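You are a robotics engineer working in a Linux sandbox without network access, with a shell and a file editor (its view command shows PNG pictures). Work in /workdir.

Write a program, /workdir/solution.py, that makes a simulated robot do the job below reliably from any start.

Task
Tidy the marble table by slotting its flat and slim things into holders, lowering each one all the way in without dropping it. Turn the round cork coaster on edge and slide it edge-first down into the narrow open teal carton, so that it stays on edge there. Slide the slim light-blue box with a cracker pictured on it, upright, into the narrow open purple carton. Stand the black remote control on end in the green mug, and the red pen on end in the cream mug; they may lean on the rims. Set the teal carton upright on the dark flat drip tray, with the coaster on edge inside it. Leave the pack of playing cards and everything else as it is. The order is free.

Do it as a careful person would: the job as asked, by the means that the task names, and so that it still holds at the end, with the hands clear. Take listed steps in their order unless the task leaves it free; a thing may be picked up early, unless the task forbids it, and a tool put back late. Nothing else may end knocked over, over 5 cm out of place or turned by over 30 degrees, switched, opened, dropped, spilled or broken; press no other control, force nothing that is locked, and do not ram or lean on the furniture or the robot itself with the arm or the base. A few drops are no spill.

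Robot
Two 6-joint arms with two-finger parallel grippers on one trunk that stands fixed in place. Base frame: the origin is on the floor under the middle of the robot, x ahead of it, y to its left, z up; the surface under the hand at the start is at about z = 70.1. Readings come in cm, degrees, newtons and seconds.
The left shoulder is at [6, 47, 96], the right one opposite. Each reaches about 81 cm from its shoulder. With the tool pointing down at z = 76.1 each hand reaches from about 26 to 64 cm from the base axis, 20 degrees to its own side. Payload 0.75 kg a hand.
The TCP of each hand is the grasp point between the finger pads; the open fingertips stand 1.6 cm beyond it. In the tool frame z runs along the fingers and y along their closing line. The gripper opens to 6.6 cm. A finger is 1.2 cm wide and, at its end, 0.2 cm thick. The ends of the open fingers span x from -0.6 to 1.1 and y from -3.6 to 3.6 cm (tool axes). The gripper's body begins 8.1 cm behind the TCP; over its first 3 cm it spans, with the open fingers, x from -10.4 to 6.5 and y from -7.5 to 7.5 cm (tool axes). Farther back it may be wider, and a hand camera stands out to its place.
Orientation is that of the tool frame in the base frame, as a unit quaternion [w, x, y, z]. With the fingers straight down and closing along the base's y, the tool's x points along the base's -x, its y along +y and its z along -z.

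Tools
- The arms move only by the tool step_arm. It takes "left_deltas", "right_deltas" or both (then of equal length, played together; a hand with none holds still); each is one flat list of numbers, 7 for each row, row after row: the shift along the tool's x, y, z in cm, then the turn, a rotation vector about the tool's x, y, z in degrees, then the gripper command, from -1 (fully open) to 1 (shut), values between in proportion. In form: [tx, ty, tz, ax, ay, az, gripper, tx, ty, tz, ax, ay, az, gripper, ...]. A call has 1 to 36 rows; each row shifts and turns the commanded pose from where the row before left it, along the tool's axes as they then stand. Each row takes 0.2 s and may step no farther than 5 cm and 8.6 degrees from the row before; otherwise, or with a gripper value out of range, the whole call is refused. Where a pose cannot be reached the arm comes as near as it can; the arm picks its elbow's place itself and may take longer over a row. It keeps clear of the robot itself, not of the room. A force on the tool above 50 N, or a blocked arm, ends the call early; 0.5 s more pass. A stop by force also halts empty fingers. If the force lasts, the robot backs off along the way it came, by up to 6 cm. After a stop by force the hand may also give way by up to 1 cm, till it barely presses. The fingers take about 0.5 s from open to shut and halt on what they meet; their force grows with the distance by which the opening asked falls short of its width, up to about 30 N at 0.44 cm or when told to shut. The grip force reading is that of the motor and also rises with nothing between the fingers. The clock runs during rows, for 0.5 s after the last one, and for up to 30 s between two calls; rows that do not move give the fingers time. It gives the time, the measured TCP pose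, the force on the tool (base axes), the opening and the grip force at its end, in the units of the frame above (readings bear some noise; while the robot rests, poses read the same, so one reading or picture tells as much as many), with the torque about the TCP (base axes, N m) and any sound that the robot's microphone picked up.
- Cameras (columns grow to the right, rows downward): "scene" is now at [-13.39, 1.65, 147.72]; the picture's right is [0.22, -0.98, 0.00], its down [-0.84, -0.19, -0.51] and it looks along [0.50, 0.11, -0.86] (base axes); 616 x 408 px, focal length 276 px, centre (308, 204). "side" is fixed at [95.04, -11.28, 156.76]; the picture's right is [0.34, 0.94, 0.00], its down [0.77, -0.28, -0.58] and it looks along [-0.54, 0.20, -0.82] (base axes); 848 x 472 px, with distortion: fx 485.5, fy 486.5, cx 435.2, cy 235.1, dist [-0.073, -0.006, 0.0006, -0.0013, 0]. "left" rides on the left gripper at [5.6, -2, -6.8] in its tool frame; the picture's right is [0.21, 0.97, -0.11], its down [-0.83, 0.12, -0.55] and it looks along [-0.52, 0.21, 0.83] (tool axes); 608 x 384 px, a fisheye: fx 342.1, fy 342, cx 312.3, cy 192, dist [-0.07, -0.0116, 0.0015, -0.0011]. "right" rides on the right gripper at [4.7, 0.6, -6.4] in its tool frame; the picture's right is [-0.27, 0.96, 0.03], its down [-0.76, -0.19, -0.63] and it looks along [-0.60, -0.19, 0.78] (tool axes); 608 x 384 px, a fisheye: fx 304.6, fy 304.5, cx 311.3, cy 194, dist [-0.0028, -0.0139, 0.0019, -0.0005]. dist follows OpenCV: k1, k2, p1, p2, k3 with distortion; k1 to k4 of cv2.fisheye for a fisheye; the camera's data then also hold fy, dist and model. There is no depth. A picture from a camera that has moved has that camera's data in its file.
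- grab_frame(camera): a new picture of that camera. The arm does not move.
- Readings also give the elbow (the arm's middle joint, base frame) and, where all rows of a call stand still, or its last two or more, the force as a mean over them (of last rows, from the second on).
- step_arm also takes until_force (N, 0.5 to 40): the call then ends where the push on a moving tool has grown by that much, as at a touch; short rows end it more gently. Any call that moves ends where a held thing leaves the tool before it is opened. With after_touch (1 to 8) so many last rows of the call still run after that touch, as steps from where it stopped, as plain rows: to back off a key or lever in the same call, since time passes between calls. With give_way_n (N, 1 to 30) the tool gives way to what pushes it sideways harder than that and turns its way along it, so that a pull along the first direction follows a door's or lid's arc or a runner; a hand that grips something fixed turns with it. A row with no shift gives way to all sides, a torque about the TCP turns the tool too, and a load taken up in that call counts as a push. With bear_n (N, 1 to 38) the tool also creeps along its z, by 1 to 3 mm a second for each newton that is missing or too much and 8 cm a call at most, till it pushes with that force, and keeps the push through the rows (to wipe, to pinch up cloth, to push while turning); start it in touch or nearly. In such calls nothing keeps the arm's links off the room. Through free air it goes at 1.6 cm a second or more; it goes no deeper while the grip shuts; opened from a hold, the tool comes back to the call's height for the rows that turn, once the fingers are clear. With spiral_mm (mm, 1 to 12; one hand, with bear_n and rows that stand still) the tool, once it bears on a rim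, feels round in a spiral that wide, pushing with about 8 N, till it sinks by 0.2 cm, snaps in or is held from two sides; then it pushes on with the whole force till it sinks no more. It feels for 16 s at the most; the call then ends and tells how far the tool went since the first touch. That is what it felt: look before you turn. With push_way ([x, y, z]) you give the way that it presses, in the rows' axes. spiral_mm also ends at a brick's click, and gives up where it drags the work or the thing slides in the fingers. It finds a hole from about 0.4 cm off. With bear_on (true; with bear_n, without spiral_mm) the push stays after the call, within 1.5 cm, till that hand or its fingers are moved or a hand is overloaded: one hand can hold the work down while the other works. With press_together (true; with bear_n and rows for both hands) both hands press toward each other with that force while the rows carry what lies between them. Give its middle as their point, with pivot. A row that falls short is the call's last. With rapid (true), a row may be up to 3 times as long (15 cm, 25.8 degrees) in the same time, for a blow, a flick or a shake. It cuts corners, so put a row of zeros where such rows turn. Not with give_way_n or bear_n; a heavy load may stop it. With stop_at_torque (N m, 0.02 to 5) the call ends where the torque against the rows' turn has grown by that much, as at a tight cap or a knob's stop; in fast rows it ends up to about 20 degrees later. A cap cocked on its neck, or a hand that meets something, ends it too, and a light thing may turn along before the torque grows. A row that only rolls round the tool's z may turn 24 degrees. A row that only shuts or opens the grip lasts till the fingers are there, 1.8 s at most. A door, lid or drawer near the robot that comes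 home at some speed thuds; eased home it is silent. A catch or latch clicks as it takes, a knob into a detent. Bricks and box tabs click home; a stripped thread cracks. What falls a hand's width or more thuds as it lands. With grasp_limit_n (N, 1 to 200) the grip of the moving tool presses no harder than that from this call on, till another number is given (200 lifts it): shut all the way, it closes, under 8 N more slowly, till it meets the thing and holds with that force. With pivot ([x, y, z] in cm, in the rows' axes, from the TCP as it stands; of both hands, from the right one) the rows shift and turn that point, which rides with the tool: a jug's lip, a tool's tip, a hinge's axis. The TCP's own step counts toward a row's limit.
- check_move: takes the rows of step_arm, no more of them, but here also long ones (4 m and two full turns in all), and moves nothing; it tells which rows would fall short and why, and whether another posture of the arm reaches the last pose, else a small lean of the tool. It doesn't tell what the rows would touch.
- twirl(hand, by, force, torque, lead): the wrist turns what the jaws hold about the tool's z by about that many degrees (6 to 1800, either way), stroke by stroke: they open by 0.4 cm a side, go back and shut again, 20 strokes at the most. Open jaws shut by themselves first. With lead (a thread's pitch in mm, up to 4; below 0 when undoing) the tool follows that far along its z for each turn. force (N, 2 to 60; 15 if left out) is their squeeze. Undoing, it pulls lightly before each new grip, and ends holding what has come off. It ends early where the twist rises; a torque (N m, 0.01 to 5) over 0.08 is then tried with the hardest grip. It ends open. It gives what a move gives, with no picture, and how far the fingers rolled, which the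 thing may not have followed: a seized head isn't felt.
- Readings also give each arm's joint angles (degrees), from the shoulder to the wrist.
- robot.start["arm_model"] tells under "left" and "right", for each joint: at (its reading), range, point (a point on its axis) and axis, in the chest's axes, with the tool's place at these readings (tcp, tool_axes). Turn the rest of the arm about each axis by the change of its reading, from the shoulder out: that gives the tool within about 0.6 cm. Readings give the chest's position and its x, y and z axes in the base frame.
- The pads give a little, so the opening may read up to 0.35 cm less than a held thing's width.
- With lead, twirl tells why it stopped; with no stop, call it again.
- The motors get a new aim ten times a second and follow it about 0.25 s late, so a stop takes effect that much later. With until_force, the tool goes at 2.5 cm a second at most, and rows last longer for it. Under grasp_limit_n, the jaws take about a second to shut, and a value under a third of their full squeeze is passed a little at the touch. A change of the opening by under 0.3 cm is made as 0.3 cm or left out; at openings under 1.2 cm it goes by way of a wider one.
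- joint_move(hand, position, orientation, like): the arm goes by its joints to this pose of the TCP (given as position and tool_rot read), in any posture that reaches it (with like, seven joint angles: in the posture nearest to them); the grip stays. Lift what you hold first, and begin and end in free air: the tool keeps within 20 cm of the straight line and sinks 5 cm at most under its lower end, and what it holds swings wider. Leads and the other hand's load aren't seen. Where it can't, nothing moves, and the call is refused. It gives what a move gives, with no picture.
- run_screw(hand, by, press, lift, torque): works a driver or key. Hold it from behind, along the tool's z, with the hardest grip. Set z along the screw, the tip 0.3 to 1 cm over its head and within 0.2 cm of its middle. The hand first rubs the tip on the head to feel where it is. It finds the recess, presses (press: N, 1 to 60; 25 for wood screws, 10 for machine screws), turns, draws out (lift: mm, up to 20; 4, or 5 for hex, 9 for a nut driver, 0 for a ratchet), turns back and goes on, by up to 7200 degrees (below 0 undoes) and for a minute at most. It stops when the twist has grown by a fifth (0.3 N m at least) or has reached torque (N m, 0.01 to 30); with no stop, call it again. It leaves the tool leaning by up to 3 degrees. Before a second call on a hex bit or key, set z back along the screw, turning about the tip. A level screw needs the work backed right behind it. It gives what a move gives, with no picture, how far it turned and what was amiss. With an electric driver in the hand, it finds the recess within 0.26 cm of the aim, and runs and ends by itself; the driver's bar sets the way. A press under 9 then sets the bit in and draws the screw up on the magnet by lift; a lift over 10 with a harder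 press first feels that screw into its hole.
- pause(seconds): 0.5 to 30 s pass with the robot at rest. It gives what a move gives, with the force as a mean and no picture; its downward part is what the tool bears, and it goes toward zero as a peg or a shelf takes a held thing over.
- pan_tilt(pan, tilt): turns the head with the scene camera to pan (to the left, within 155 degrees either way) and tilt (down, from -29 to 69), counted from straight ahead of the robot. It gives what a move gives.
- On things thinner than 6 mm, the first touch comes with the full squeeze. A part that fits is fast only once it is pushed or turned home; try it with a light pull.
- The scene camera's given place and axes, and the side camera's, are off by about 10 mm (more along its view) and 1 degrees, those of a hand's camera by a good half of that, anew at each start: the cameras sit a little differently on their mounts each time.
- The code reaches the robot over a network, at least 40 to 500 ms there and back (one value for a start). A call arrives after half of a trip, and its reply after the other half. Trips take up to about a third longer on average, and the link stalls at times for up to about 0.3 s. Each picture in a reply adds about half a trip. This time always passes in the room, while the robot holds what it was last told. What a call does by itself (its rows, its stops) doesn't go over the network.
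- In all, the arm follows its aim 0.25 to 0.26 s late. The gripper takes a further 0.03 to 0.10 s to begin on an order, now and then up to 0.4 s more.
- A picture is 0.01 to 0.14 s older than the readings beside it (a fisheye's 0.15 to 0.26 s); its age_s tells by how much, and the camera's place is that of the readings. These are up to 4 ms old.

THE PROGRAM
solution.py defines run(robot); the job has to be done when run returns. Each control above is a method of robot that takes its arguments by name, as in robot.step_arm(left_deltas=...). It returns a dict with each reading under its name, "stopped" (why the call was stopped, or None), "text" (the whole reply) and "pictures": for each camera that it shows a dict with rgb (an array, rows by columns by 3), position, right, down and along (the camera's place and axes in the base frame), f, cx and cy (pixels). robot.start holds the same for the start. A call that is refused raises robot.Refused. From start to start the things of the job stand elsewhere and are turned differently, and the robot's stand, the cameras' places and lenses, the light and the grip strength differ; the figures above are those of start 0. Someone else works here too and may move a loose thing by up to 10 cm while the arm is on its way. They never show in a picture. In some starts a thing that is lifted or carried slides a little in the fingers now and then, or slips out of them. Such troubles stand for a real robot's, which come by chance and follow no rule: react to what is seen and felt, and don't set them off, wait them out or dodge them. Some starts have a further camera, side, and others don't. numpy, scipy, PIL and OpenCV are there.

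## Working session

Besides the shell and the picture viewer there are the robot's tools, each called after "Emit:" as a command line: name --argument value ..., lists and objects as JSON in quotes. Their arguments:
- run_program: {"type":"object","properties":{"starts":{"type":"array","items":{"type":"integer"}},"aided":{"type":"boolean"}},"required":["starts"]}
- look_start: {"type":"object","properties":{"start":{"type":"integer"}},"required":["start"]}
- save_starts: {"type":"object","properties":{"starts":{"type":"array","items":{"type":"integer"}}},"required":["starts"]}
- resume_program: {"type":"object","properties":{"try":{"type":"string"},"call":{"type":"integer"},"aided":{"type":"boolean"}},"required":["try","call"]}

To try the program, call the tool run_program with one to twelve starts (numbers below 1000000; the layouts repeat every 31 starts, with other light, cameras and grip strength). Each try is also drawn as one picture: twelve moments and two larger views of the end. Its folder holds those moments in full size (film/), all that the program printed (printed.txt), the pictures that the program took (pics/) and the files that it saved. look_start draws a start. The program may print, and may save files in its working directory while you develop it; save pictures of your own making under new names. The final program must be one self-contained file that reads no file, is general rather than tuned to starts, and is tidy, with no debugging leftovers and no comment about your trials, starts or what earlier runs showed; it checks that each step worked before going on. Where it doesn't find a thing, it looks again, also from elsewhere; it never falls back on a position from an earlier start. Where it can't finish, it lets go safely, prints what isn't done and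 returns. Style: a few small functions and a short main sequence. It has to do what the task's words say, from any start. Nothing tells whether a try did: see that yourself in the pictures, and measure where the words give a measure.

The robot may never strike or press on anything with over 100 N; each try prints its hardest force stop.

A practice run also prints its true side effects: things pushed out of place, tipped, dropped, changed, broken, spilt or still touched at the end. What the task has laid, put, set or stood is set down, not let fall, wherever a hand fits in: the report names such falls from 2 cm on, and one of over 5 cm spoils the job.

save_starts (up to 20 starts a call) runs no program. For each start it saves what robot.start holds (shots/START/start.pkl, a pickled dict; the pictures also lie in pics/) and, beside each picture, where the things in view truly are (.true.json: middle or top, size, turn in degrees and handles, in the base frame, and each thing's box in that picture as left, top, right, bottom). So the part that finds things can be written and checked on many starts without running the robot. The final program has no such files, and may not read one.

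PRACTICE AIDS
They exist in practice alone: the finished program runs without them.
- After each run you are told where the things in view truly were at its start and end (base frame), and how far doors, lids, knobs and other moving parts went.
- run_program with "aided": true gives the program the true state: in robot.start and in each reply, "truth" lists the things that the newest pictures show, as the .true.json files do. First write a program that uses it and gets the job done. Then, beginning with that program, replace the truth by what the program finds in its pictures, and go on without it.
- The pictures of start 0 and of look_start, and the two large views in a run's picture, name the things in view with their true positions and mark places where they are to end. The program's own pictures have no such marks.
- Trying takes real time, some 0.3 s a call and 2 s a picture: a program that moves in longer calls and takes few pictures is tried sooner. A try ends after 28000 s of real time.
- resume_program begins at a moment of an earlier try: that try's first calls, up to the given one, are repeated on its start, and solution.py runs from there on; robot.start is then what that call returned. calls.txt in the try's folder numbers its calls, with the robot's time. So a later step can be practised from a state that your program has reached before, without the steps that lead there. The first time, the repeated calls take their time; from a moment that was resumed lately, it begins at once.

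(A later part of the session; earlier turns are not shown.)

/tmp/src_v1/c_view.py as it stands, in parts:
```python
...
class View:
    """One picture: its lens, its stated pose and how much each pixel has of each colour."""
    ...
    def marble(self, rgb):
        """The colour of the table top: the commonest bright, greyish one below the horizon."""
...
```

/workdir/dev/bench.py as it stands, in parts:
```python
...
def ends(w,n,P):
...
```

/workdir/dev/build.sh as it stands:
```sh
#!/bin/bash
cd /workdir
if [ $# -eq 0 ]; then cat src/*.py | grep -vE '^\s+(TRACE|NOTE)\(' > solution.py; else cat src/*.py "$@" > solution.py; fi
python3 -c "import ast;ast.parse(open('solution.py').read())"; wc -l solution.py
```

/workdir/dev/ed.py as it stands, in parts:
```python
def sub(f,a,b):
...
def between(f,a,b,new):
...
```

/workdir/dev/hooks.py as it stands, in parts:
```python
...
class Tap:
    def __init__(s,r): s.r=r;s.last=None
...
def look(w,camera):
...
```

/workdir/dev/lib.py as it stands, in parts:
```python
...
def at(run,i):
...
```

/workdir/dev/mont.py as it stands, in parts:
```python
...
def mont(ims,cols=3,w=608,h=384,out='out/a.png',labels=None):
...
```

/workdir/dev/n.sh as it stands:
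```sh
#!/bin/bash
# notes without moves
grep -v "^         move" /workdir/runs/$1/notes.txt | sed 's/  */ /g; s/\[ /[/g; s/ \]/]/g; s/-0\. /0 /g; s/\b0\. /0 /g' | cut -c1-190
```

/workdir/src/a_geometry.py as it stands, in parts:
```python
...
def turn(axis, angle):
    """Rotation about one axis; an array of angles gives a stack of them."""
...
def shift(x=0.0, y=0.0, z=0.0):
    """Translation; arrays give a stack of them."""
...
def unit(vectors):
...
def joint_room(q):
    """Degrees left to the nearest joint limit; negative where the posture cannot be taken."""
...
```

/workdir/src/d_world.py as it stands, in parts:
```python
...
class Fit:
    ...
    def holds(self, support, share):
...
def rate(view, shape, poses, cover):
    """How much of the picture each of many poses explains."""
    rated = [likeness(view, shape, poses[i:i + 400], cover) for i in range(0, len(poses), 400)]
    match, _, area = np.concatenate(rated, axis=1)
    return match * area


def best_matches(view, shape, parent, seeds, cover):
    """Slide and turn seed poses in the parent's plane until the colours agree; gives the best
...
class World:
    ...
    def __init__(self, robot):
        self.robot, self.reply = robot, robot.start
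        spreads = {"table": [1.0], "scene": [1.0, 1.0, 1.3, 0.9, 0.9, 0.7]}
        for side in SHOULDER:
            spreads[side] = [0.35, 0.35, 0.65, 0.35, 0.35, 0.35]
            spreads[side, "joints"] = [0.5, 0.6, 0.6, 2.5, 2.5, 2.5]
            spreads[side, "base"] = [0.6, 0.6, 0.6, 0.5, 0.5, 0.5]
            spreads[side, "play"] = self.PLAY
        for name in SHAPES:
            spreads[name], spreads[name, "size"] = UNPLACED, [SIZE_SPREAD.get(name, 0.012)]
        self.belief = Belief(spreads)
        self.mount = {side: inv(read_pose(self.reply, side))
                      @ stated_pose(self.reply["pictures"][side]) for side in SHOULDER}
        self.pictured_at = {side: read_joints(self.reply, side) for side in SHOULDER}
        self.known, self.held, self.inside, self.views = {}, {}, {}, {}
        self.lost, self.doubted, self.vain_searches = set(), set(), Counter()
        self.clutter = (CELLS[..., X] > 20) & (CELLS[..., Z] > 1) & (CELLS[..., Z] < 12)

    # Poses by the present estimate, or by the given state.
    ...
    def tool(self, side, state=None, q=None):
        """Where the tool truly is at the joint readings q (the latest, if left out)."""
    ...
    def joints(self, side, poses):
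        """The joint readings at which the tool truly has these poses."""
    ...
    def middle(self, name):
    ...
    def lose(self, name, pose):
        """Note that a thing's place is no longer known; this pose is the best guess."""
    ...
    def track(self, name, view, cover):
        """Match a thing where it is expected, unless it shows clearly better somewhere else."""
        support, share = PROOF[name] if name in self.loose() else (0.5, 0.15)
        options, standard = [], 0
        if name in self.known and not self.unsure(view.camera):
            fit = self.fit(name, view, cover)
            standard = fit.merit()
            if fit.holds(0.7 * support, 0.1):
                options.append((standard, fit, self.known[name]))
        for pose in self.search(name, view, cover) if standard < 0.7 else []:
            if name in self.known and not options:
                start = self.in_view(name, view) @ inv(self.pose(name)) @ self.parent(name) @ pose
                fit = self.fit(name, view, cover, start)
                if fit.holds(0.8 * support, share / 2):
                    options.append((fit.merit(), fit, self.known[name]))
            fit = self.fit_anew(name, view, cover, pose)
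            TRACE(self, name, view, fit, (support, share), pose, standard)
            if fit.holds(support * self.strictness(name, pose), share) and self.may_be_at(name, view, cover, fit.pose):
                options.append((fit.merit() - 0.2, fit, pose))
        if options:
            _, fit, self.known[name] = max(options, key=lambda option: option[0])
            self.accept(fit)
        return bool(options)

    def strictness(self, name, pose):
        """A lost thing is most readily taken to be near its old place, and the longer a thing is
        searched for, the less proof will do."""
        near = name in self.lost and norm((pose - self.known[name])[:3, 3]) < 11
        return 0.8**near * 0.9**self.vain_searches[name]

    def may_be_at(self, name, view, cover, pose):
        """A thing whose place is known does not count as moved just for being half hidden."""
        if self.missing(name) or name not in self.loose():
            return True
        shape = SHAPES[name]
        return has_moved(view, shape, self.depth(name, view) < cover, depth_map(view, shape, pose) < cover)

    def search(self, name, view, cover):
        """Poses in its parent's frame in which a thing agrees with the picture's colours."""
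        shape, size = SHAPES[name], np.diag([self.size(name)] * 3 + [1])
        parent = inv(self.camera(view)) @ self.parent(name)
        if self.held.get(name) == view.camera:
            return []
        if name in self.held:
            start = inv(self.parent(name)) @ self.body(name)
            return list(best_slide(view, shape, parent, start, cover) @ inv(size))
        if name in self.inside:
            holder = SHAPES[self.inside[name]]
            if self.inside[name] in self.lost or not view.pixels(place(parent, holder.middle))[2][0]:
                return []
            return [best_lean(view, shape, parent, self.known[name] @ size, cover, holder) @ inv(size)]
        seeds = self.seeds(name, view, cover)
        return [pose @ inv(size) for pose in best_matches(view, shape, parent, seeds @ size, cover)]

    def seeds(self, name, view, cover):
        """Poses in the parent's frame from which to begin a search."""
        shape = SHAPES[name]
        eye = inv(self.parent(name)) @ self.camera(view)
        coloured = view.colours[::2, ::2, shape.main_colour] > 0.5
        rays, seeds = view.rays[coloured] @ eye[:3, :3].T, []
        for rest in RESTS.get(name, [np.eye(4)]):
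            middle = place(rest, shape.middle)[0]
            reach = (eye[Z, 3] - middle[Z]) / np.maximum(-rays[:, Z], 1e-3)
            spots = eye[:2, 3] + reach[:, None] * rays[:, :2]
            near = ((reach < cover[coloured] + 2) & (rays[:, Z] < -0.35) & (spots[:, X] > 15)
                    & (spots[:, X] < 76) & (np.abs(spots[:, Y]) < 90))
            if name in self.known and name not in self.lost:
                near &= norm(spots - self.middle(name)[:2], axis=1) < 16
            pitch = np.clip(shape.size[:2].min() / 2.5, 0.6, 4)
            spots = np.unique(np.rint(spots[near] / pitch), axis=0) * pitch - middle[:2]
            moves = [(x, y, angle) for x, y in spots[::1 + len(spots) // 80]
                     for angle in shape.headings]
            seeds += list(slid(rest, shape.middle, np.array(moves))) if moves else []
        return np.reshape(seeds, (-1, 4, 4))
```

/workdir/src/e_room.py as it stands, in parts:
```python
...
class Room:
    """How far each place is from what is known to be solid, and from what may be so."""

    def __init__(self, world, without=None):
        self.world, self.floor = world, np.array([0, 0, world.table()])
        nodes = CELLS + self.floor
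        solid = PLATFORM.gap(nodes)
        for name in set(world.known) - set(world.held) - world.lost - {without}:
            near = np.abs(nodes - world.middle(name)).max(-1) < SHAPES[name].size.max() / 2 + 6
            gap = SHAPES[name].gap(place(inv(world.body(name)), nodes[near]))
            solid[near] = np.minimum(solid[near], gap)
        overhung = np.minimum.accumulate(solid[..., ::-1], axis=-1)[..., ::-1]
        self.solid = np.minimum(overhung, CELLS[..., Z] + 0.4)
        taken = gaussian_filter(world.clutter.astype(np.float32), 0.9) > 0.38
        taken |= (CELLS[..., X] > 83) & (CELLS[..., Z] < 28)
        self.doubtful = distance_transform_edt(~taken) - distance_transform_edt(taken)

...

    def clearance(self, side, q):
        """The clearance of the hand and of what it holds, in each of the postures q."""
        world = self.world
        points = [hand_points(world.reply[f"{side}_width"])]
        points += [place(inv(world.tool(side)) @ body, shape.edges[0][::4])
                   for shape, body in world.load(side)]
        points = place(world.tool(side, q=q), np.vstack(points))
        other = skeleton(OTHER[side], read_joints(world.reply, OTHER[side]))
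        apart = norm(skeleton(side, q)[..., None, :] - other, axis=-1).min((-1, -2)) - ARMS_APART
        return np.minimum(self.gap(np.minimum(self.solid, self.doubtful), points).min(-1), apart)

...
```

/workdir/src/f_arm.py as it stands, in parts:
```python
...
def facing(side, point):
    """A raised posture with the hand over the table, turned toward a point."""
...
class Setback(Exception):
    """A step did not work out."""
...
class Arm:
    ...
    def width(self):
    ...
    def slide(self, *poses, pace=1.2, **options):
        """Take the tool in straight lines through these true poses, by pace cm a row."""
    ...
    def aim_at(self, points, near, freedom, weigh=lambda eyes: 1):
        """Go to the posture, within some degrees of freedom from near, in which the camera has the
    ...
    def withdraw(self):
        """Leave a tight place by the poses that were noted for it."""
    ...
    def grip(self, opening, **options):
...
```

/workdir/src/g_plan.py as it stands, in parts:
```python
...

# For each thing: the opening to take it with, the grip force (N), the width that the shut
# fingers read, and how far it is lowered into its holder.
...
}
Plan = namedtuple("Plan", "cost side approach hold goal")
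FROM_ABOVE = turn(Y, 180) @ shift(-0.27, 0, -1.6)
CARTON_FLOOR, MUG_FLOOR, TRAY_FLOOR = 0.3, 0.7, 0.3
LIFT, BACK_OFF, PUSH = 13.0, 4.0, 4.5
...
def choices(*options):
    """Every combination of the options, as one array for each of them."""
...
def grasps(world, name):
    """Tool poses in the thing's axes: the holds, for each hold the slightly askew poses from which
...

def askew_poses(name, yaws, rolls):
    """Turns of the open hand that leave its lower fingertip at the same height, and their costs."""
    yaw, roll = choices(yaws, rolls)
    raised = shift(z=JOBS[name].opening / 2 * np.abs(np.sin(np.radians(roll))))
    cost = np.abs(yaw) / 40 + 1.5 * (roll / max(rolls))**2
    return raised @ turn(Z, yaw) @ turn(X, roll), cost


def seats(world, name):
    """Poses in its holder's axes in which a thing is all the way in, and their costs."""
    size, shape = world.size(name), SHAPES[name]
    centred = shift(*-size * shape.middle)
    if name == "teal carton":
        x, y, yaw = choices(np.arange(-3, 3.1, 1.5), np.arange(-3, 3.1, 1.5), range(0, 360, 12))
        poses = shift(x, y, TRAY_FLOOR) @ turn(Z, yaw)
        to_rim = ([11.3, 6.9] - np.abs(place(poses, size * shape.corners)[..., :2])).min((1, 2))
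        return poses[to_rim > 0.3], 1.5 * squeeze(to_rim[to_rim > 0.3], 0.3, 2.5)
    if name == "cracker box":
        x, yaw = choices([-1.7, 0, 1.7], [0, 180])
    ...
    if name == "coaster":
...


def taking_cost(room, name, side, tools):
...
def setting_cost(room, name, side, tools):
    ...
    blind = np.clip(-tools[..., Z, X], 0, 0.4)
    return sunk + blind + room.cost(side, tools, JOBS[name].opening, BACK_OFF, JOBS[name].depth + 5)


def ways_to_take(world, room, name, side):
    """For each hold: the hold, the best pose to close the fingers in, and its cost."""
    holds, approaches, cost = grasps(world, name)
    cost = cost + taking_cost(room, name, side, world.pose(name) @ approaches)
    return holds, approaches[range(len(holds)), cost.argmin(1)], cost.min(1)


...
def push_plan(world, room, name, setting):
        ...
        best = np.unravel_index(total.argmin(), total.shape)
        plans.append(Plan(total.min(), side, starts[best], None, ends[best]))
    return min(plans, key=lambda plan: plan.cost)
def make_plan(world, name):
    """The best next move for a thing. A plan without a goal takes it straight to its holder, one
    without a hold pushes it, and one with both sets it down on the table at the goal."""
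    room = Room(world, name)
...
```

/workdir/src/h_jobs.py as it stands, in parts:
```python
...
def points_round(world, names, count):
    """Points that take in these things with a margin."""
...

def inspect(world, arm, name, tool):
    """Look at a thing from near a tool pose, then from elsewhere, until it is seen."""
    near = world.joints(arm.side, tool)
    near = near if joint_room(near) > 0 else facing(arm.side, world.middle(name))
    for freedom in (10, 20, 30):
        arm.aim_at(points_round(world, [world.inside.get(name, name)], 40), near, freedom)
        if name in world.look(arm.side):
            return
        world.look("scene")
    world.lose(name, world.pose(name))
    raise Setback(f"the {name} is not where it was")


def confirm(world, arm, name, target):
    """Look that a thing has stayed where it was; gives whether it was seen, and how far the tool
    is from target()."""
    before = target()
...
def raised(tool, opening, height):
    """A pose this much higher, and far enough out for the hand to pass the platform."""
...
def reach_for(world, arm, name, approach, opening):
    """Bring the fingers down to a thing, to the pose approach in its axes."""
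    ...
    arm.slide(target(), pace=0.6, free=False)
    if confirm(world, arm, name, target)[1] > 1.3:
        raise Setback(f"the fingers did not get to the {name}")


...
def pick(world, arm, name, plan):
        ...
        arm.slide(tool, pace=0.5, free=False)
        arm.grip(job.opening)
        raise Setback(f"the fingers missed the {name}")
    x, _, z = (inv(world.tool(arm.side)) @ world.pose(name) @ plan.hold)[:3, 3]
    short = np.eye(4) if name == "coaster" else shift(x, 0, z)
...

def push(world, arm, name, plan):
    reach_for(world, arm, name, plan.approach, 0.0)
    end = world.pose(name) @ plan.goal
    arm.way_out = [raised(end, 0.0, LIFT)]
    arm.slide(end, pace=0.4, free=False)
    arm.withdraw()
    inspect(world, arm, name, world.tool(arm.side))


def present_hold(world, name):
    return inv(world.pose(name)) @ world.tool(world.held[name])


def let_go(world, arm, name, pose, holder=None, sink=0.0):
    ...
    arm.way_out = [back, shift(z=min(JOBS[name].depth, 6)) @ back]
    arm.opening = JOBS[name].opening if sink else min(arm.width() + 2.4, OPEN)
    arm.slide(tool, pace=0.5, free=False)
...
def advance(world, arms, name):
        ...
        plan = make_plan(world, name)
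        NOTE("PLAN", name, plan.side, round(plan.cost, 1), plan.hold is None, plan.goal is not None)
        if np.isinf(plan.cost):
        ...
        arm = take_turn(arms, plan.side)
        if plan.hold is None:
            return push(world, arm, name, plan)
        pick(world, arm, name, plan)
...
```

Emit:
resume_program --try "023_start86" --call 109 --aided true

```text
start 86: the program ran to its end; ended at 361 s after 50 calls; force stops 0; side effects: none; picture: runs/026_start86/film.png
truly, at the start (base frame, cm): remote control middle [24.8, -5.6, 72.3], turned 174.0 degrees; mug top [33.1, -33.6, 72.1], turned -116.0 degrees; pen middle [39.4, 3.5, 71.9], turned 2.0 degrees; mug top [53.8, -9.2, 72.1], turned -14.0 degrees; coaster middle [43.6, 27.7, 79.3], turned -97.0 degrees; tea carton top [33.4, 15.1, 71.7], turned -92.0 degrees; cracker box middle [32.2, 49.3, 77.8], turned 16.0 degrees; tea carton top [43.6, 27.7, 71.7], turned -7.0 degrees; peppermint tea box middle [33.4, 15.1, 75.2], turned -92.0 degrees; drip tray middle [65.7, 12.2, 72.2], turned 82.0 degrees; pack of cards middle [38.2, -4.8, 81.9], turned -97.0 degrees; mug middle [41.4, -5.2, 76.2], turned -7.0 degrees; mug middle [55.5, -9.6, 76.2], turned -14.0 degrees; berry tea box middle [43.6, 27.7, 75.2], turned -7.0 degrees; embossed glass middle [59.6, 46.9, 76.5], turned -65.0 degrees; embossed glass middle [54.7, 58.5, 76.5], turned -40.0 degrees
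truly, at the end (base frame, cm): remote control middle [24.8, -5.6, 72.3], turned 174.0 degrees; mug top [33.1, -33.6, 72.1], turned -116.0 degrees; pen middle [39.4, 3.5, 71.9], turned 2.0 degrees; mug top [53.8, -9.2, 72.1], turned -14.0 degrees; coaster middle [65.5, 12.0, 76.1], turned 43.0 degrees; tea carton top [64.8, 13.4, 72.0], turned 117.0 degrees; cracker box middle [32.2, 49.3, 77.8], turned 16.0 degrees; peppermint tea box middle [64.8, 13.4, 75.5], turned 117.0 degrees; drip tray middle [64.3, 12.2, 72.2], turned 87.0 degrees; embossed glass middle [66.0, 35.8, 76.5], turned -4.0 degrees; berry tea box middle [43.6, 27.7, 75.2], turned -7.0 degrees; embossed glass middle [80.6, 36.0, 76.5], turned 115.0 degrees; folded paper middle [74.6, -7.4, 72.0], its own corners [[66.7, -9.4, 71.5], [77.4, -9.5, 71.5], [76.3, -4.4, 71.5], [66.5, -8.9, 71.5]], 100% lying open; pack of cards middle [38.2, -4.8, 81.9], turned -97.0 degrees; mug middle [55.5, -9.6, 76.2], turned -14.0 degrees; embossed glass middle [59.6, 46.9, 76.5], turned -65.0 degrees
0 6.4 ([65.8, 15.6, 77.0], 91, 119.0) -> ([66.1, 15.5, 76.9], 92, 113.0)
0 6.4 ([66.2, 14.9, 76.8], 90, 119.0) -> ([66.3, 14.8, 76.9], 90, 121.0)
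0 6.4 ([66.2, 14.8, 77.0], 90, 118.0) -> ([66.2, 14.8, 76.8], 90, 120.0)
3 6.4 ([66.0, 14.8, 76.8], 94, 99.0) -> ([67.2, 15.5, 76.6], 112, 53.0)
-3 6.4 ([64.4, 13.3, 76.4], 118, 45.0) -> ([64.6, 13.3, 76.1], 125, 43.0)
5 6.4 ([64.6, 13.3, 76.1], 125, 43.0) -> ([64.6, 13.3, 76.1], 125, 43.0)
-5 6.4 ([64.7, 12.9, 76.7], 112, 54.0) -> ([65.0, 12.9, 76.1], 125, 47.0)
5 6.4 ([65.0, 12.9, 76.1], 125, 47.0) -> ([65.0, 12.9, 76.1], 125, 47.0)
5 2.9 ([64.8, 10.9, 76.7], 130, 40.0) -> ([64.4, 11.0, 76.1], 125, 50.0)
-5 2.9 ([65.1, 11.3, 76.1], 125, 45.0) -> ([64.9, 11.3, 76.1], 125, 49.0)
```

```bash
cd /workdir && dev/n.sh 023_start42 | sed -n '/PLAN remote/,/slot_in remote/p' | head -70; echo; dev/n.sh 023_start54 | sed -n '/PLAN pen/,/slot_in pen/p' | head -50
```

```text
PLAN remote left 11.2 True True
> push remote
 pic 62 l 390 remo pen 
 pic 63 l 395 remo 
confirm remote True [0 0 0 -0.1 0 -0.2] [2.7 -0.7 2.6 -0.3 0.2 0.5]
 pic 64 l 398 remo pen 
confirm remote True [0 0 0 0 0 0.] [-0.1 0 -0.1 0.3 0 -0.3]
 pic 65 l 405 pen 
 pic 66 s 405 gree purp teal crea tray 
confirm remote False [0 0 0 0 0 -0.] [0 -0.1 0.1 0.2 0.4 0.4]
 pic 67 l 417 gree pen 
 pic 68 s 417 gree crac purp crea pen 
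 pic 69 l 421 remo pen NEW remote [0.7 -2.1 0.]
PLAN remote right 15.7 True True
> push remote
 pic 70 r 443 remo 
 pic 71 r 448 
 pic 72 s 448 crac purp teal crea pen tray 
confirm remote False [0 0 0 0 0 0.] [-0.3 2.9 2.7 0 0.4 -0.1]
 pic 73 r 455 
 pic 74 s 455 crac purp teal crea pen tray 
confirm remote False [0 0 0 0 0 0.] [0 -0.1 0 0.2 0 0.1]
! SETBACK push the remote does not show where it should
PLAN remote right 12.7 True True
> push remote
 pic 75 r 464 remo 
 pic 76 r 469 remo 
confirm remote True [-0.1 -0.1 -0.1 0 0 -0.] [-0.7 2.8 2.7 0.1 -0.2 -0.6]
 pic 77 r 475 remo 
confirm remote True [0 0 0 0 0 0.] [0.1 0 -0.2 -0.1 0.2 -0.5]
 pic 78 r 482 
 pic 79 s 482 crac purp teal crea pen tray 
confirm remote False [0 0 0 0 0 0.] [0.5 0.2 -0.2 -0.8 0.4 -0.7]
 pic 80 r 494 
 pic 81 s 494 gree crac purp teal crea pen tray 
 pic 82 r 498 pen 
 pic 83 s 498 gree crac purp teal crea pen tray 
 pic 84 r 503 
 pic 85 s 503 gree crac purp teal crea pen tray 
! SETBACK push the remote is not where it was
 try remote [50.8 -85.6 71.7] sup 0.21 share 0.77 match 0.11
 try remote [33.6 -61.6 71.7] sup 0.48 share 1.00 match 0.40
 try remote [46.1 -68.8 71.7] sup 0.34 share 1.00 match 0.31
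 pic 86 s 503 gree crac purp teal crea pen tray LOST {'remote'}
> survey
 try remote [54.3 -66.5 71.7] sup 0.15 share 0.99 match 0.31
 try remote [37.8 -53.6 71.7] sup 0.57 share 0.42 match 0.12
 pic 87 l 527 gree crac purp pen tray LOST {'remote'}
 try remote [59.8 -62.2 71.7] sup 0.53 share 1.00 match 0.39
 try remote [66.2 15.4 71.7] sup 0.43 share 0.06 match 0.03
 try remote [34.2 -76.6 71.7] sup 0.64 share 0.46 match -0.19
 pic 88 l 532 coas gree teal crea tray LOST {'remote'}
 try remote [23.7 -3.8 71.7] sup 0.90 share 1.00 match 0.79
 try remote [59.9 -61.8 71.7] sup 0.42 share 1.00 match 0.24
 try remote [38.9 23.6 71.7] sup 0.54 share 0.35 match 0.15
 pic 89 l 538 gree crac purp crea remo pen 
 pic 90 l 543 gree crac purp teal crea tray 
 pic 91 l 547 gree remo pen 
 pic 92 r 566 coas teal crea tray 
 pic 93 r 569 gree teal crea tray 
 pic 94 r 574 coas teal crea tray 
 pic 95 r 579 gree crac purp remo pen 
 pic 96 r 583 coas teal crea tray 
 pic 97 s 592 gree crac purp teal crea remo pen tray 
PLAN remote left 6.1 True True
> push remote
 pic 98 l 606 gree remo pen 
 pic 99 l 611 remo 
confirm remote True [0 0 0 -0.1 -0.1 -0.] [2.5 -0.7 2.8 -0.6 0.1 0.2]
 pic 100 l 616 remo pen 

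PLAN pen right 2.2 False False
> pick pen
 pic 87 r 458 crac purp pen 
 pic 88 r 461 crac purp pen 
confirm pen True [0 0 0 0 0 0.] [0.8 -1.9 3.5 -0.1 -0.1 -0.1]
 pic 89 r 464 purp pen 
confirm pen True [0 0 0 0 0 -0.1] [0 -0.1 0 0.1 -0.3 0.3]
 pic 90 r 467 pen 
confirm pen True [0 0 0 0 0 0.] [0 0 0.3 -0.1 0.3 -0.1]
! SETBACK pick the fingers missed the pen
PLAN pen right 2.3 False False
> pick pen
 pic 91 r 478 crac purp pen 
 pic 92 r 482 crac purp pen 
confirm pen True [0 0 0 0 0 -0.] [0.7 -1.9 3.5 0.3 0.1 -0.2]
 pic 93 r 487 purp pen 
confirm pen True [0 0 0 0 0 -0.1] [0.1 0.1 0 -0.1 0.2 0.]
 pic 94 r 491 pen 
confirm pen True [0 0 0 0 0 -0.] [0.1 0.1 0.3 -0.1 0.2 -0.5]
! SETBACK pick the fingers missed the pen
PLAN pen left 2.3 False False
> pick pen
 pic 95 l 521 gree remo pen tray 
 pic 96 l 525 gree remo pen tray 
confirm pen True [0 0 0 0 0 0.1] [1.7 0 3.7 -0.4 -0.2 0.1]
 pic 97 l 530 gree remo pen 
confirm pen True [0 0 0 0.1 0 0.2] [-0.1 0 0 -0.1 -0.2 0.5]
 pic 98 l 535 gree pen 
confirm pen True [0 0 0 0 0 0.1] [0.1 -0.1 0.3 0.1 0.2 0.2]
 pic 99 l 538 T:[-3.8 0.1 3.2] err [0.2 0.1 -0.2] tilt 36 z70.6
set()
 pic 100 l 543 tray T:[-3.8 0.1 3.1] err [0.1 0.1 -0.2] tilt 36 z83.1
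> slot_in pen
```

```bash
cd /workdir && export OMP_NUM_THREADS=1; cat dev/ov.py; python3 dev/ov.py 3 023_start42:71,80,81,82,84,90; dev/n.sh 023_start42 | sed -n '/pic 100 /,/slot_in remote/p' | head -40
```

```text
import sys,glob,cv2
sys.path.insert(0,'/workdir/dev')
from mont import mont
# usage: ov.py cols run:idx,idx run:idx
cols=int(sys.argv[1]);ims=[];lab=[]
for a in sys.argv[2:]:
    r,idx=a.split(':')
    for i in eval('['+idx+']'):
        im=cv2.imread(f'/workdir/runs/{r}/o{i:03d}.jpg')
        if im is not None: ims.append(im);lab.append(r.split('start')[1]+':'+str(i))
w=min(900,1560//cols);mont(ims,cols,w,int(w*.63),labels=lab)
 pic 100 l 616 remo pen 
confirm remote True [0 0 0 0 -0.1 -0.] [0 0.2 -0.1 -0.6 0 -0.]
 pic 101 l 621 remo pen 
confirm remote True [0 0 0 0 -0.1 0.1] [0.2 0.1 0 -0.2 0.2 0.1]
 pic 102 l 632 gree pen 
 pic 103 s 632 gree crac purp crea pen 
 pic 104 l 636 gree pen 
 pic 105 s 636 gree crac purp teal crea pen tray 
 pic 106 l 640 gree pen 
 pic 107 s 640 gree crac purp teal pen tray 
! SETBACK push the remote is not where it was
 try remote [66.9 -55.7 71.7] sup 0.74 share 1.00 match 0.77
 try remote [58. -55.6 71.7] sup 0.67 share 1.00 match 0.65
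 try remote [33.2 -61.9 71.7] sup 0.49 share 1.00 match 0.54
 pic 108 s 640 gree crac purp teal remo pen tray 
PLAN remote right 2.9 False False
> pick remote
 pic 109 r 665 gree crea pen 
 pic 110 s 665 gree crac purp teal crea remo pen tray 
 pic 111 r 670 gree 
 pic 112 s 670 gree crac purp teal pen tray 
 pic 113 r 673 gree 
 pic 114 s 673 gree crac purp teal pen tray 
! SETBACK pick the remote is not where it was
 try remote [52.2 -88.1 71.7] sup 0.48 share 0.67 match 0.25
 try remote [64.4 -66.2 71.7] sup 0.71 share 0.44 match 0.33
 try remote [25. -8. 71.7] sup 0.41 share 0.47 match 0.22
 pic 115 s 673 gree crac purp teal pen tray LOST {'remote'}
> survey
 pic 116 l 698 gree crac purp teal remo tray 
 pic 117 l 701 gree crac purp teal crea tray 
 pic 118 l 704 crac purp crea remo pen NEW remote [-0.1 -2.4 -0.1]
 pic 119 l 709 coas crac purp teal crea tray 
 pic 120 l 712 coas gree teal crea tray 
 pic 121 r 731 gree purp remo pen 
 pic 122 r 737 gree crea remo pen 
 pic 123 r 741 coas gree crac purp teal crea pen tray 
 pic 124 r 747 coas gree crac purp teal crea remo pen tray 
 pic 125 r 758 coas gree teal crea pen tray 
 pic 126 s 769 gree crac purp teal crea remo pen tray 
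```

View /workdir/out/a.png

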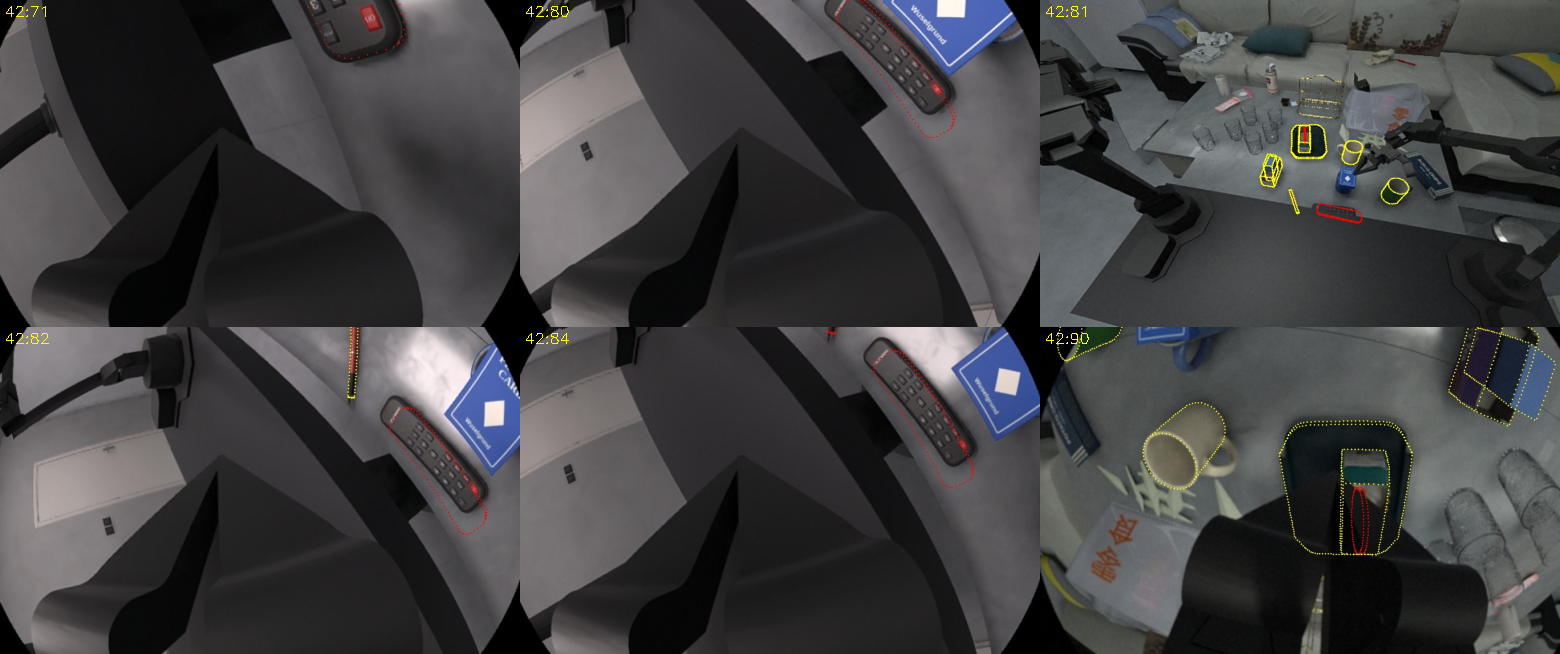

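```bash
cd /workdir && export OMP_NUM_THREADS=1; cat dev/t1.py; python3 dev/t1.py remote 023_start42:80,82,84,102,104,106,109,111,113 | head -50; python3 dev/ov.py 3 023_start42:102,104,106,109,111,113
```

```text
# t1.py name run:i,j ... : what the tracker weighs
exec(open('/workdir/dev/lib.py').read())
N=sys.argv[1]
for a in sys.argv[2:]:
    run,I=a.split(':')
    for i in map(int,I.split(',')):
        w,cam=at(run,i);m0=w.middle(N) if N in w.known else 0
        def TRACE(w,name,view,fit,proof,pose,std):
            if name==N: print('   try',(place(w.parent(name)@pose,SHAPES[name].middle)[0]-m0).round(1),'s%.2f sh%.2f m%.2f su%.0f'%(fit.support,fit.share,fit.match,fit.surprise))
        _t=World.track
        def tr(w,name,view,cover):
            if name==N and N in w.known: f=w.fit(name,view,cover);print(run,i,cam,'std s%.2f sh%.2f m%.2f su%.0f'%(f.support,f.share,f.match,f.surprise))
            return _t(w,name,view,cover)
        World.track=tr;s=w.look(cam);World.track=_t;print('   ->',N in s,(w.middle(N)-m0).round(1) if N in w.known else '')
023_start42 80 right std s0.33 sh0.97 m-0.36 su2
   try [-7.8  5.8 -0.1] s0.41 sh0.40 m0.11 su0
   -> False [0. 0. 0.]
023_start42 82 right std s0.22 sh1.00 m-0.36 su3
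   try [-7.3  4.2 -0.1] s0.44 sh0.18 m0.03 su0
   -> False [ 0. -0. -0.]
023_start42 84 right std s0.21 sh1.00 m-0.31 su1
   try [-7.2  0.8 -0.1] s0.49 sh0.22 m0.12 su0
   try [-2.2 -0.6 -0.1] s0.28 sh0.84 m-0.05 su0
   -> False [0. 0. 0.]
023_start42 102 left std s0.10 sh1.00 m-0.04 su1
   try [-8.8  7.4  0. ] s0.29 sh0.81 m0.11 su1
   try [2.  0.6 0. ] s0.26 sh0.48 m0.10 su0
   -> False [ 0. -0. -0.]
023_start42 104 left std s0.09 sh1.00 m-0.36 su2
   try [-8.8  7.4  0. ] s0.32 sh0.68 m0.12 su1
   try [ 1.  -1.8  0. ] s0.66 sh0.98 m0.21 su0
   -> False [0. 0. 0.]
023_start42 106 left std s0.13 sh1.00 m-0.63 su2
   try [-8.2  6.3  0. ] s0.48 sh0.67 m0.12 su1
   -> False [-0. -0. -0.]
023_start42 109 right std s0.18 sh1.00 m-1.12 su1
   try [-9.8 -1.   0. ] s0.56 sh0.67 m-0.04 su0
   try [-4.3  5.   0. ] s0.23 sh0.83 m0.10 su0
   try [ 2.2 16.5  0. ] s0.44 sh0.03 m0.00 su1
   -> False [0. 0. 0.]
023_start42 111 right std s0.42 sh1.00 m0.33 su1
   try [ 0.3 -2.2  0. ] s0.71 sh1.00 m0.66 su0
   try [ 5.  -4.5  0. ] s0.30 sh0.75 m0.13 su0
   try [-7.8  8.8  0. ] s0.71 sh0.10 m0.06 su0
   -> False [ 0. -0.  0.]
023_start42 113 right std s0.40 sh1.00 m0.33 su0
   try [ 0.4 -2.2  0. ] s0.70 sh1.00 m0.67 su0
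   try [-7.8  8.7  0. ] s0.74 sh0.09 m0.07 su0
   try [ 7.  -3.3  0. ] s0.22 sh0.68 m-0.07 su0
   -> False [ 0. -0.  0.]
```

View /workdir/out/a.png

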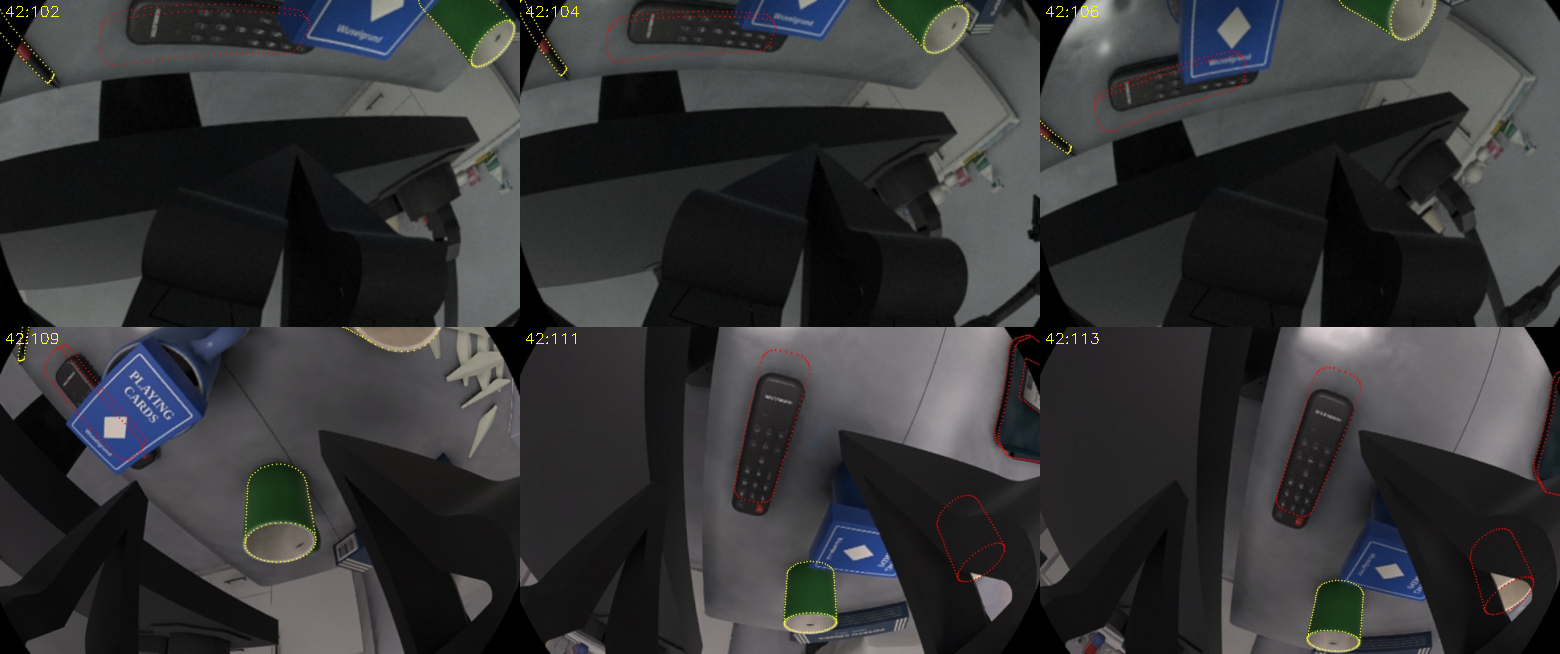

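```bash
cd /workdir && export OMP_NUM_THREADS=1; cat > dev/cm.py <<'EOF'
# cm.py colour run:i,j : colour maps (red = colour, green = marble)
exec(open('/workdir/dev/lib.py').read())
ims=[];lab=[]
for a in sys.argv[2:]:
    run,I=a.split(':')
    for i in map(int,I.split(',')):
        w,cam=at(run,i);p=w.robot.cur['pictures'][cam];v=View(cam,p)
        print(i,v.marble(p['rgb'][::2,::2].astype(np.float32)))
        im=p['rgb'][...,::-1]*.6;im[...,2]+=120*v.colours[...,COLOUR_INDEX[sys.argv[1]]];im[...,1]+=90*v.colours[...,COLOUR_INDEX['marble']]
        ims.append(im.clip(0,255).astype(np.uint8));lab.append(str(i))
mont(ims,3,520,330,labels=lab)
EOF
python3 dev/cm.py black 023_start42:80,82,104,106,111,71
```

```text
80 [101.  99. 102.]
82 [108. 105. 109.]
104 [83. 86. 85.]
106 [80. 83. 82.]
111 [105. 103. 106.]
71 [80. 78. 80.]
```

View /workdir/out/a.png

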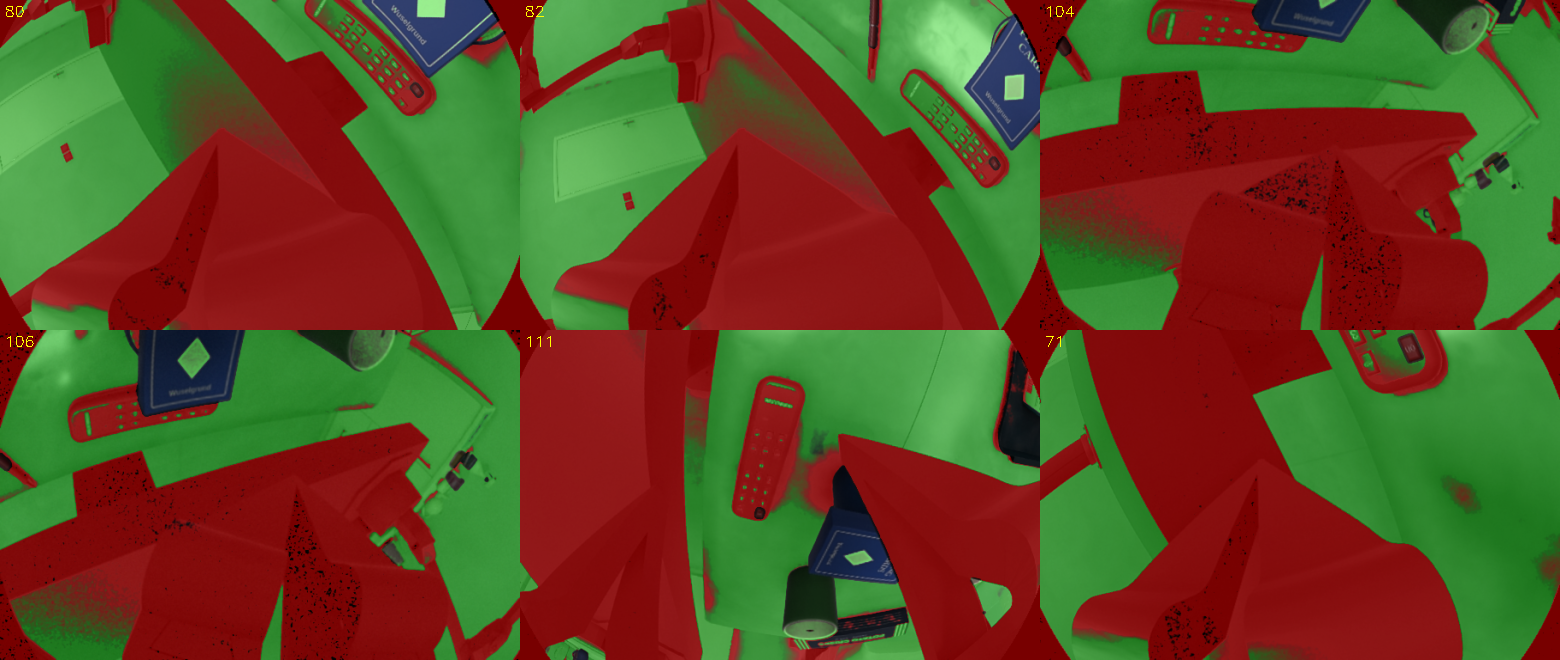

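```bash
cd /workdir && export OMP_NUM_THREADS=1; python3 - <<'EOF'
exec(open('dev/ed.py').read())
sub('d','''        seeds = self.seeds(name, view, cover)
        return [pose @ inv(size) for pose in best_matches(view, shape, parent, seeds @ size, cover)]
''','''        seed_sets = [self.seeds(name, view, cover)]
        seed_sets += [np.array(8 * [self.known[name]])] if name in self.known else []
        return [pose @ inv(size) for seeds in seed_sets
                for pose in best_matches(view, shape, parent, seeds @ size, cover)]
''')
sub('d','''    match, _, area = np.concatenate(rated, axis=1)
    return match * area
''','''    match, _, area = np.concatenate(rated, axis=1)
    return match * area
''')
sub('d','''spots[::1 + len(spots) // 80]''','''spots[::1 + len(spots) // 120]''')
sub('d','''            if fit.holds(support * self.strictness(name, pose), share) and self.may_be_at(name, view, cover, fit.pose):
''','''            if (fit.holds(self.eased(support, name, pose), share)
                    and self.may_be_at(name, view, cover, fit.pose)):
''')
between('d','    def strictness(','    def may_be_at','''    def eased(self, support, name, pose):
        """Less proof will do near a thing's old place, and the longer it has been searched for."""
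        moved = norm((pose - self.known[name])[:3, 3]) if name in self.known else np.inf
        if name in self.lost and moved < 11:
            support *= 0.8
        return min(support, 0.65 if moved < 4 else 1) * 0.9**self.vain_searches[name]

''')
EOF
cat dev/ed.py; python3 dev/t1.py remote 023_start42:80,82,84,102,104,106,111,113 | head -50; sed -n '/> pick pen/,/PLAN pen left/p' runs/023_start54/notes.txt | cut -c1-120 | head -24
```

```text
def sub(f,a,b):
    f=[g for g in __import__('glob').glob('/workdir/src/*.py') if g.split('/')[-1].startswith(f)][0] if len(f)==1 else f
    s=open(f).read();assert s.count(a)==1,(f,a,s.count(a));open(f,'w').write(s.replace(a,b))
def between(f,a,b,new):
    f=[g for g in __import__('glob').glob('/workdir/src/*.py') if g.split('/')[-1].startswith(f)][0] if len(f)==1 else f
    s=open(f).read();assert s.count(a)==1,(f,a,s.count(a));i=s.index(a);j=s.index(b,i+1) if b else len(s);open(f,'w').write(s[:i]+new+s[j:])
023_start42 80 right std s0.33 sh0.97 m-0.36 su2
   try [-7.8  5.8 -0.1] s0.41 sh0.40 m0.11 su0
   try [ 0.2  1.6 -0.1] s0.89 sh0.92 m-0.10 su1
   -> True [1.  1.8 0.2]
023_start42 82 right std s0.22 sh1.00 m-0.36 su3
   try [-7.3  4.2 -0.1] s0.44 sh0.18 m0.03 su0
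   -> False [ 0. -0. -0.]
023_start42 84 right std s0.21 sh1.00 m-0.31 su1
   try [-7.2  0.8 -0.1] s0.49 sh0.22 m0.12 su0
   try [-2.2 -0.6 -0.1] s0.28 sh0.84 m-0.05 su0
   -> False [0. 0. 0.]
023_start42 102 left std s0.10 sh1.00 m-0.04 su1
   try [-8.8  7.4  0. ] s0.29 sh0.81 m0.11 su1
   try [2.  0.6 0. ] s0.26 sh0.48 m0.10 su0
   try [ 1.2 -1.9  0.1] s0.62 sh0.88 m0.20 su0
   -> False [ 0. -0. -0.]
023_start42 104 left std s0.09 sh1.00 m-0.36 su2
   try [-8.8  7.4  0. ] s0.32 sh0.68 m0.12 su1
   try [ 1.  -1.8  0. ] s0.66 sh0.98 m0.21 su0
   try [ 1.2 -1.8  0.1] s0.66 sh0.98 m0.19 su0
   -> True [ 1.  -2.  -0.2]
023_start42 106 left std s0.13 sh1.00 m-0.63 su2
   try [-8.2  6.3  0. ] s0.48 sh0.67 m0.12 su1
   -> False [-0. -0. -0.]
023_start42 111 right std s0.42 sh1.00 m0.33 su1
   try [ 0.3 -2.2  0. ] s0.71 sh1.00 m0.66 su0
   try [ 5.  -4.5  0. ] s0.30 sh0.75 m0.13 su0
   try [-7.8  8.8  0. ] s0.71 sh0.10 m0.06 su0
   try [ 0.3 -2.2  0. ] s0.70 sh1.00 m0.67 su0
   -> True [-0.  -2.4 -0.1]
023_start42 113 right std s0.40 sh1.00 m0.33 su0
   try [ 0.4 -2.2  0. ] s0.70 sh1.00 m0.67 su0
   try [-7.8  8.7  0. ] s0.74 sh0.09 m0.07 su0
   try [ 7.  -3.3  0. ] s0.22 sh0.68 m-0.07 su0
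   try [ 0.2 -2.1  0. ] s0.69 sh1.00 m0.67 su0
   -> True [-0.1 -2.4 -0.2]
> pick pen
         move r 21 to [ 63.  46.  58.  28.  65. -15.] miss [0.42 0.09 0.25] w 3.6
  pic 87 r 458 crac purp pen  
         move r 1 to [ 64.  48.  60.  27.  66. -15.] miss [-0.16 -0.13 -0.38] w 3.6
         move r 4 to [ 64.  51.  62.  29.  61. -18.] miss [-0.02  0.14  0.18] w 3.6
  pic 88 r 461 crac purp pen  
confirm pen True [ 0.  0.  0.  0. -0.  0.] [ 0.8 -1.9  3.5 -0.1 -0.1 -0.1]
         move r 4 to [ 64.  55.  62.  30.  58. -21.] miss [-0.02 -0.03  0.  ] w 3.6
  pic 89 r 464 purp pen  
confirm pen True [ 0.   0.  -0.  -0.   0.  -0.1] [-0.  -0.1 -0.   0.1 -0.3  0.3]
         move r 1 to [ 64.  55.  62.  30.  58. -21.] miss [-0.08  0.06 -0.05] w 3.6
         move r 8 to [ 64.  61.  61.  31.  54. -24.] miss [ 0.09 -0.08  0.32] w 3.54
  pic 90 r 467 pen  
confirm pen True [-0.  0.  0.  0. -0.  0.] [ 0.   0.   0.3 -0.1  0.3 -0.1]
         move r 2 to [ 64.  61.  60.  32.  54. -24.] miss [0.16 0.26 0.89] w 0.26
         move r 2 to [ 64.  61.  61.  31.  54. -24.] miss [0.04 0.02 0.22] w 0.26
! SETBACK pick the fingers missed the pen
         move r 18 to [ 64.  47.  60.  27.  66. -15.] miss [ 0.03 -0.28 -0.75] w 3.56
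PLAN pen right 2.3 False False
> pick pen
         move r 1 to [ 62.  48.  59.  26.  65. -17.] miss [-0.29  0.01 -0.18] w 3.56
  pic 91 r 478 crac purp pen  
         move r 1 to [ 64.  47.  60.  28.  66. -15.] miss [ 0.21 -0.05  0.04] w 3.56
         move r 4 to [ 64.  51.  62.  29.  61. -18.] miss [ 0.02 -0.07  0.04] w 3.56
```

```bash
cd /workdir && export OMP_NUM_THREADS=1; python3 - <<'EOF'
exec(open('dev/ed.py').read())
# release opening
between('g','# For each thing: the opening','Plan = namedtuple','''# For each thing: the openings to take it and to leave it with, the grip force (N), the width
# that the shut fingers read, and how far it is lowered into its holder.
Job = namedtuple("Job", "opening release force width depth")
JOBS = {
    "teal carton": Job(3.6, 2.7, 10, 0.25, 2.5),
    "coaster": Job(4.0, 6.2, 25, 0.5, 7.2),
    "cracker box": Job(OPEN, 6.2, 4, 3.75, 7.2),
    "remote": Job(OPEN, OPEN, 30, 4.5, 8.8),
    "pen": Job(3.6, 3.3, 20, 0.9, 8.8),
}
''')
sub('g','''Plan = namedtuple("Plan", "cost side approach hold goal")
''','''Plan = namedtuple("Plan", "cost side approach hold goal")
Push = namedtuple("Push", "cost side approach end outcome")
''')
sub('g','''    return sunk + blind + room.cost(side, tools, JOBS[name].opening, BACK_OFF, JOBS[name].depth + 5)''',
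'''    return sunk + blind + room.cost(side, tools, JOBS[name].release, BACK_OFF, JOBS[name].depth + 5)''')
sub('h','''JOBS[name].opening if sink else min(arm.width() + 2.4, OPEN)''','''JOBS[name].opening if sink else JOBS[name].release''')
between('g','def askew_poses','def seats','''def askew_poses(name, yaws, rolls):
    """Turns of the open hand, and their costs. The lower fingertip stays at the same height, and
    is the first to meet the thing."""
    yaw, roll = choices(yaws, rolls)
    slant = np.sin(np.radians(roll))
    offset = shift(0, slant, JOBS[name].opening / 2 * np.abs(slant))
    cost = np.abs(yaw) / 40 + 1.5 * (roll / max(rolls))**2
    return turn(Z, yaw) @ offset @ turn(X, roll), cost


''')
sub('g','''    """For each hold: the hold, the best pose to close the fingers in, and its cost."""
    holds, approaches, cost = grasps(world, name)
    cost = cost + taking_cost(room, name, side, world.pose(name) @ approaches)
''','''    """For each hold: the hold, the best pose to close the fingers in, and its cost, which is
    higher where the hand is turned as in a grasp that has missed."""
    holds, approaches, cost = grasps(world, name)
    cost = cost + taking_cost(room, name, side, world.pose(name) @ approaches)
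    for missed in world.missed[name]:
        cost += norm((approaches - missed)[..., :3, :3], axis=(-1, -2)) < 0.4
''')
sub('g','''        plans.append(Plan(total.min(), side, starts[best], None, ends[best]))''','''        plans.append(Push(total.min(), side, starts[best], ends[best], outcomes[best[0]]))''')
sub('g','''    """The best next move for a thing. A plan without a goal takes it straight to its holder, one
    without a hold pushes it, and one with both sets it down on the table at the goal."""''','''    """The best next move for a thing: a push, a plan that sets it down on the table at a goal,
    or a plan without a goal, which takes it straight to its holder."""''')
sub('d','''        self.lost, self.doubted, self.vain_searches = set(), set(), Counter()
''','''        self.lost, self.doubted, self.vain_searches = set(), set(), Counter()
        self.missed = {name: [] for name in SHAPES}
''')
sub('h','''        arm.grip(job.opening)
        raise Setback(f"the fingers missed''','''        arm.grip(job.opening)
        world.missed[name].append(plan.approach)
        raise Setback(f"the fingers missed''')
sub('h','''    if confirm(world, arm, name, target)[1] > 1.3:
''','''    if confirm(world, arm, name, target)[1] > 1.3:
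        world.missed[name].append(approach)
''')
between('h','def push(','def present_hold','''def push(world, arm, name, plan):
    """Slide a thing over the table with the shut fingers, and look where it has got to."""
    reach_for(world, arm, name, plan.approach, 0.0)
    end = world.pose(name) @ plan.end
    arm.way_out = [raised(end, 0.0, LIFT)]
    arm.slide(end, pace=0.4, free=False)
    world.put(name, plan.outcome, UNPLACED)
    arm.withdraw()
    inspect(world, arm, name, world.tool(arm.side))


''')
sub('h','''        if plan.hold is None:
            return push''','''        if isinstance(plan, Push):
            return push''')
sub('h','''plan.hold is None, plan.goal is not None)''','''type(plan).__name__, getattr(plan, 'goal', None) is not None)''')
between('h','def inspect(','def confirm','''def inspect(world, arm, name, tool):
    """Look at a thing from near a tool pose, then from elsewhere, until it is seen."""
    whole = world.inside.get(name, name)
    points, room = points_round(world, [whole], 40), Room(world, whole, name)
    near, above = world.joints(arm.side, tool), facing(arm.side, world.middle(name))
    near = near if joint_room(near) > 0 else above
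    for posture, freedom in ((near, 10), (near, 25), (above, 25)):
        arm.aim_at(points, posture, freedom, lambda eyes: 0.2 + room.in_sight(points, eyes))
        if name in world.look(arm.side):
            return
        world.look("scene")
    world.lose(name, world.pose(name))
    raise Setback(f"the {name} is not where it was")


''')
sub('e','''    def __init__(self, world, without=None):''','''    def __init__(self, world, *without):''')
sub('e','''- world.lost - {without}:''','''- world.lost - set(without):''')
sub('e','''    def clearance(self, side, q):''','''    def in_sight(self, points, eyes):
        """For each eye and point, whether nothing stands between them."""
        rays, field = unit(eyes[:, None] - points), np.minimum(self.solid, self.doubtful)
        return np.all([self.gap(field, points + far * rays) > 0 for far in range(4, 17, 3)], axis=0)

    def clearance(self, side, q):''')
EOF
dev/build.sh dev/hooks.py
```

```text
1857 solution.py
```

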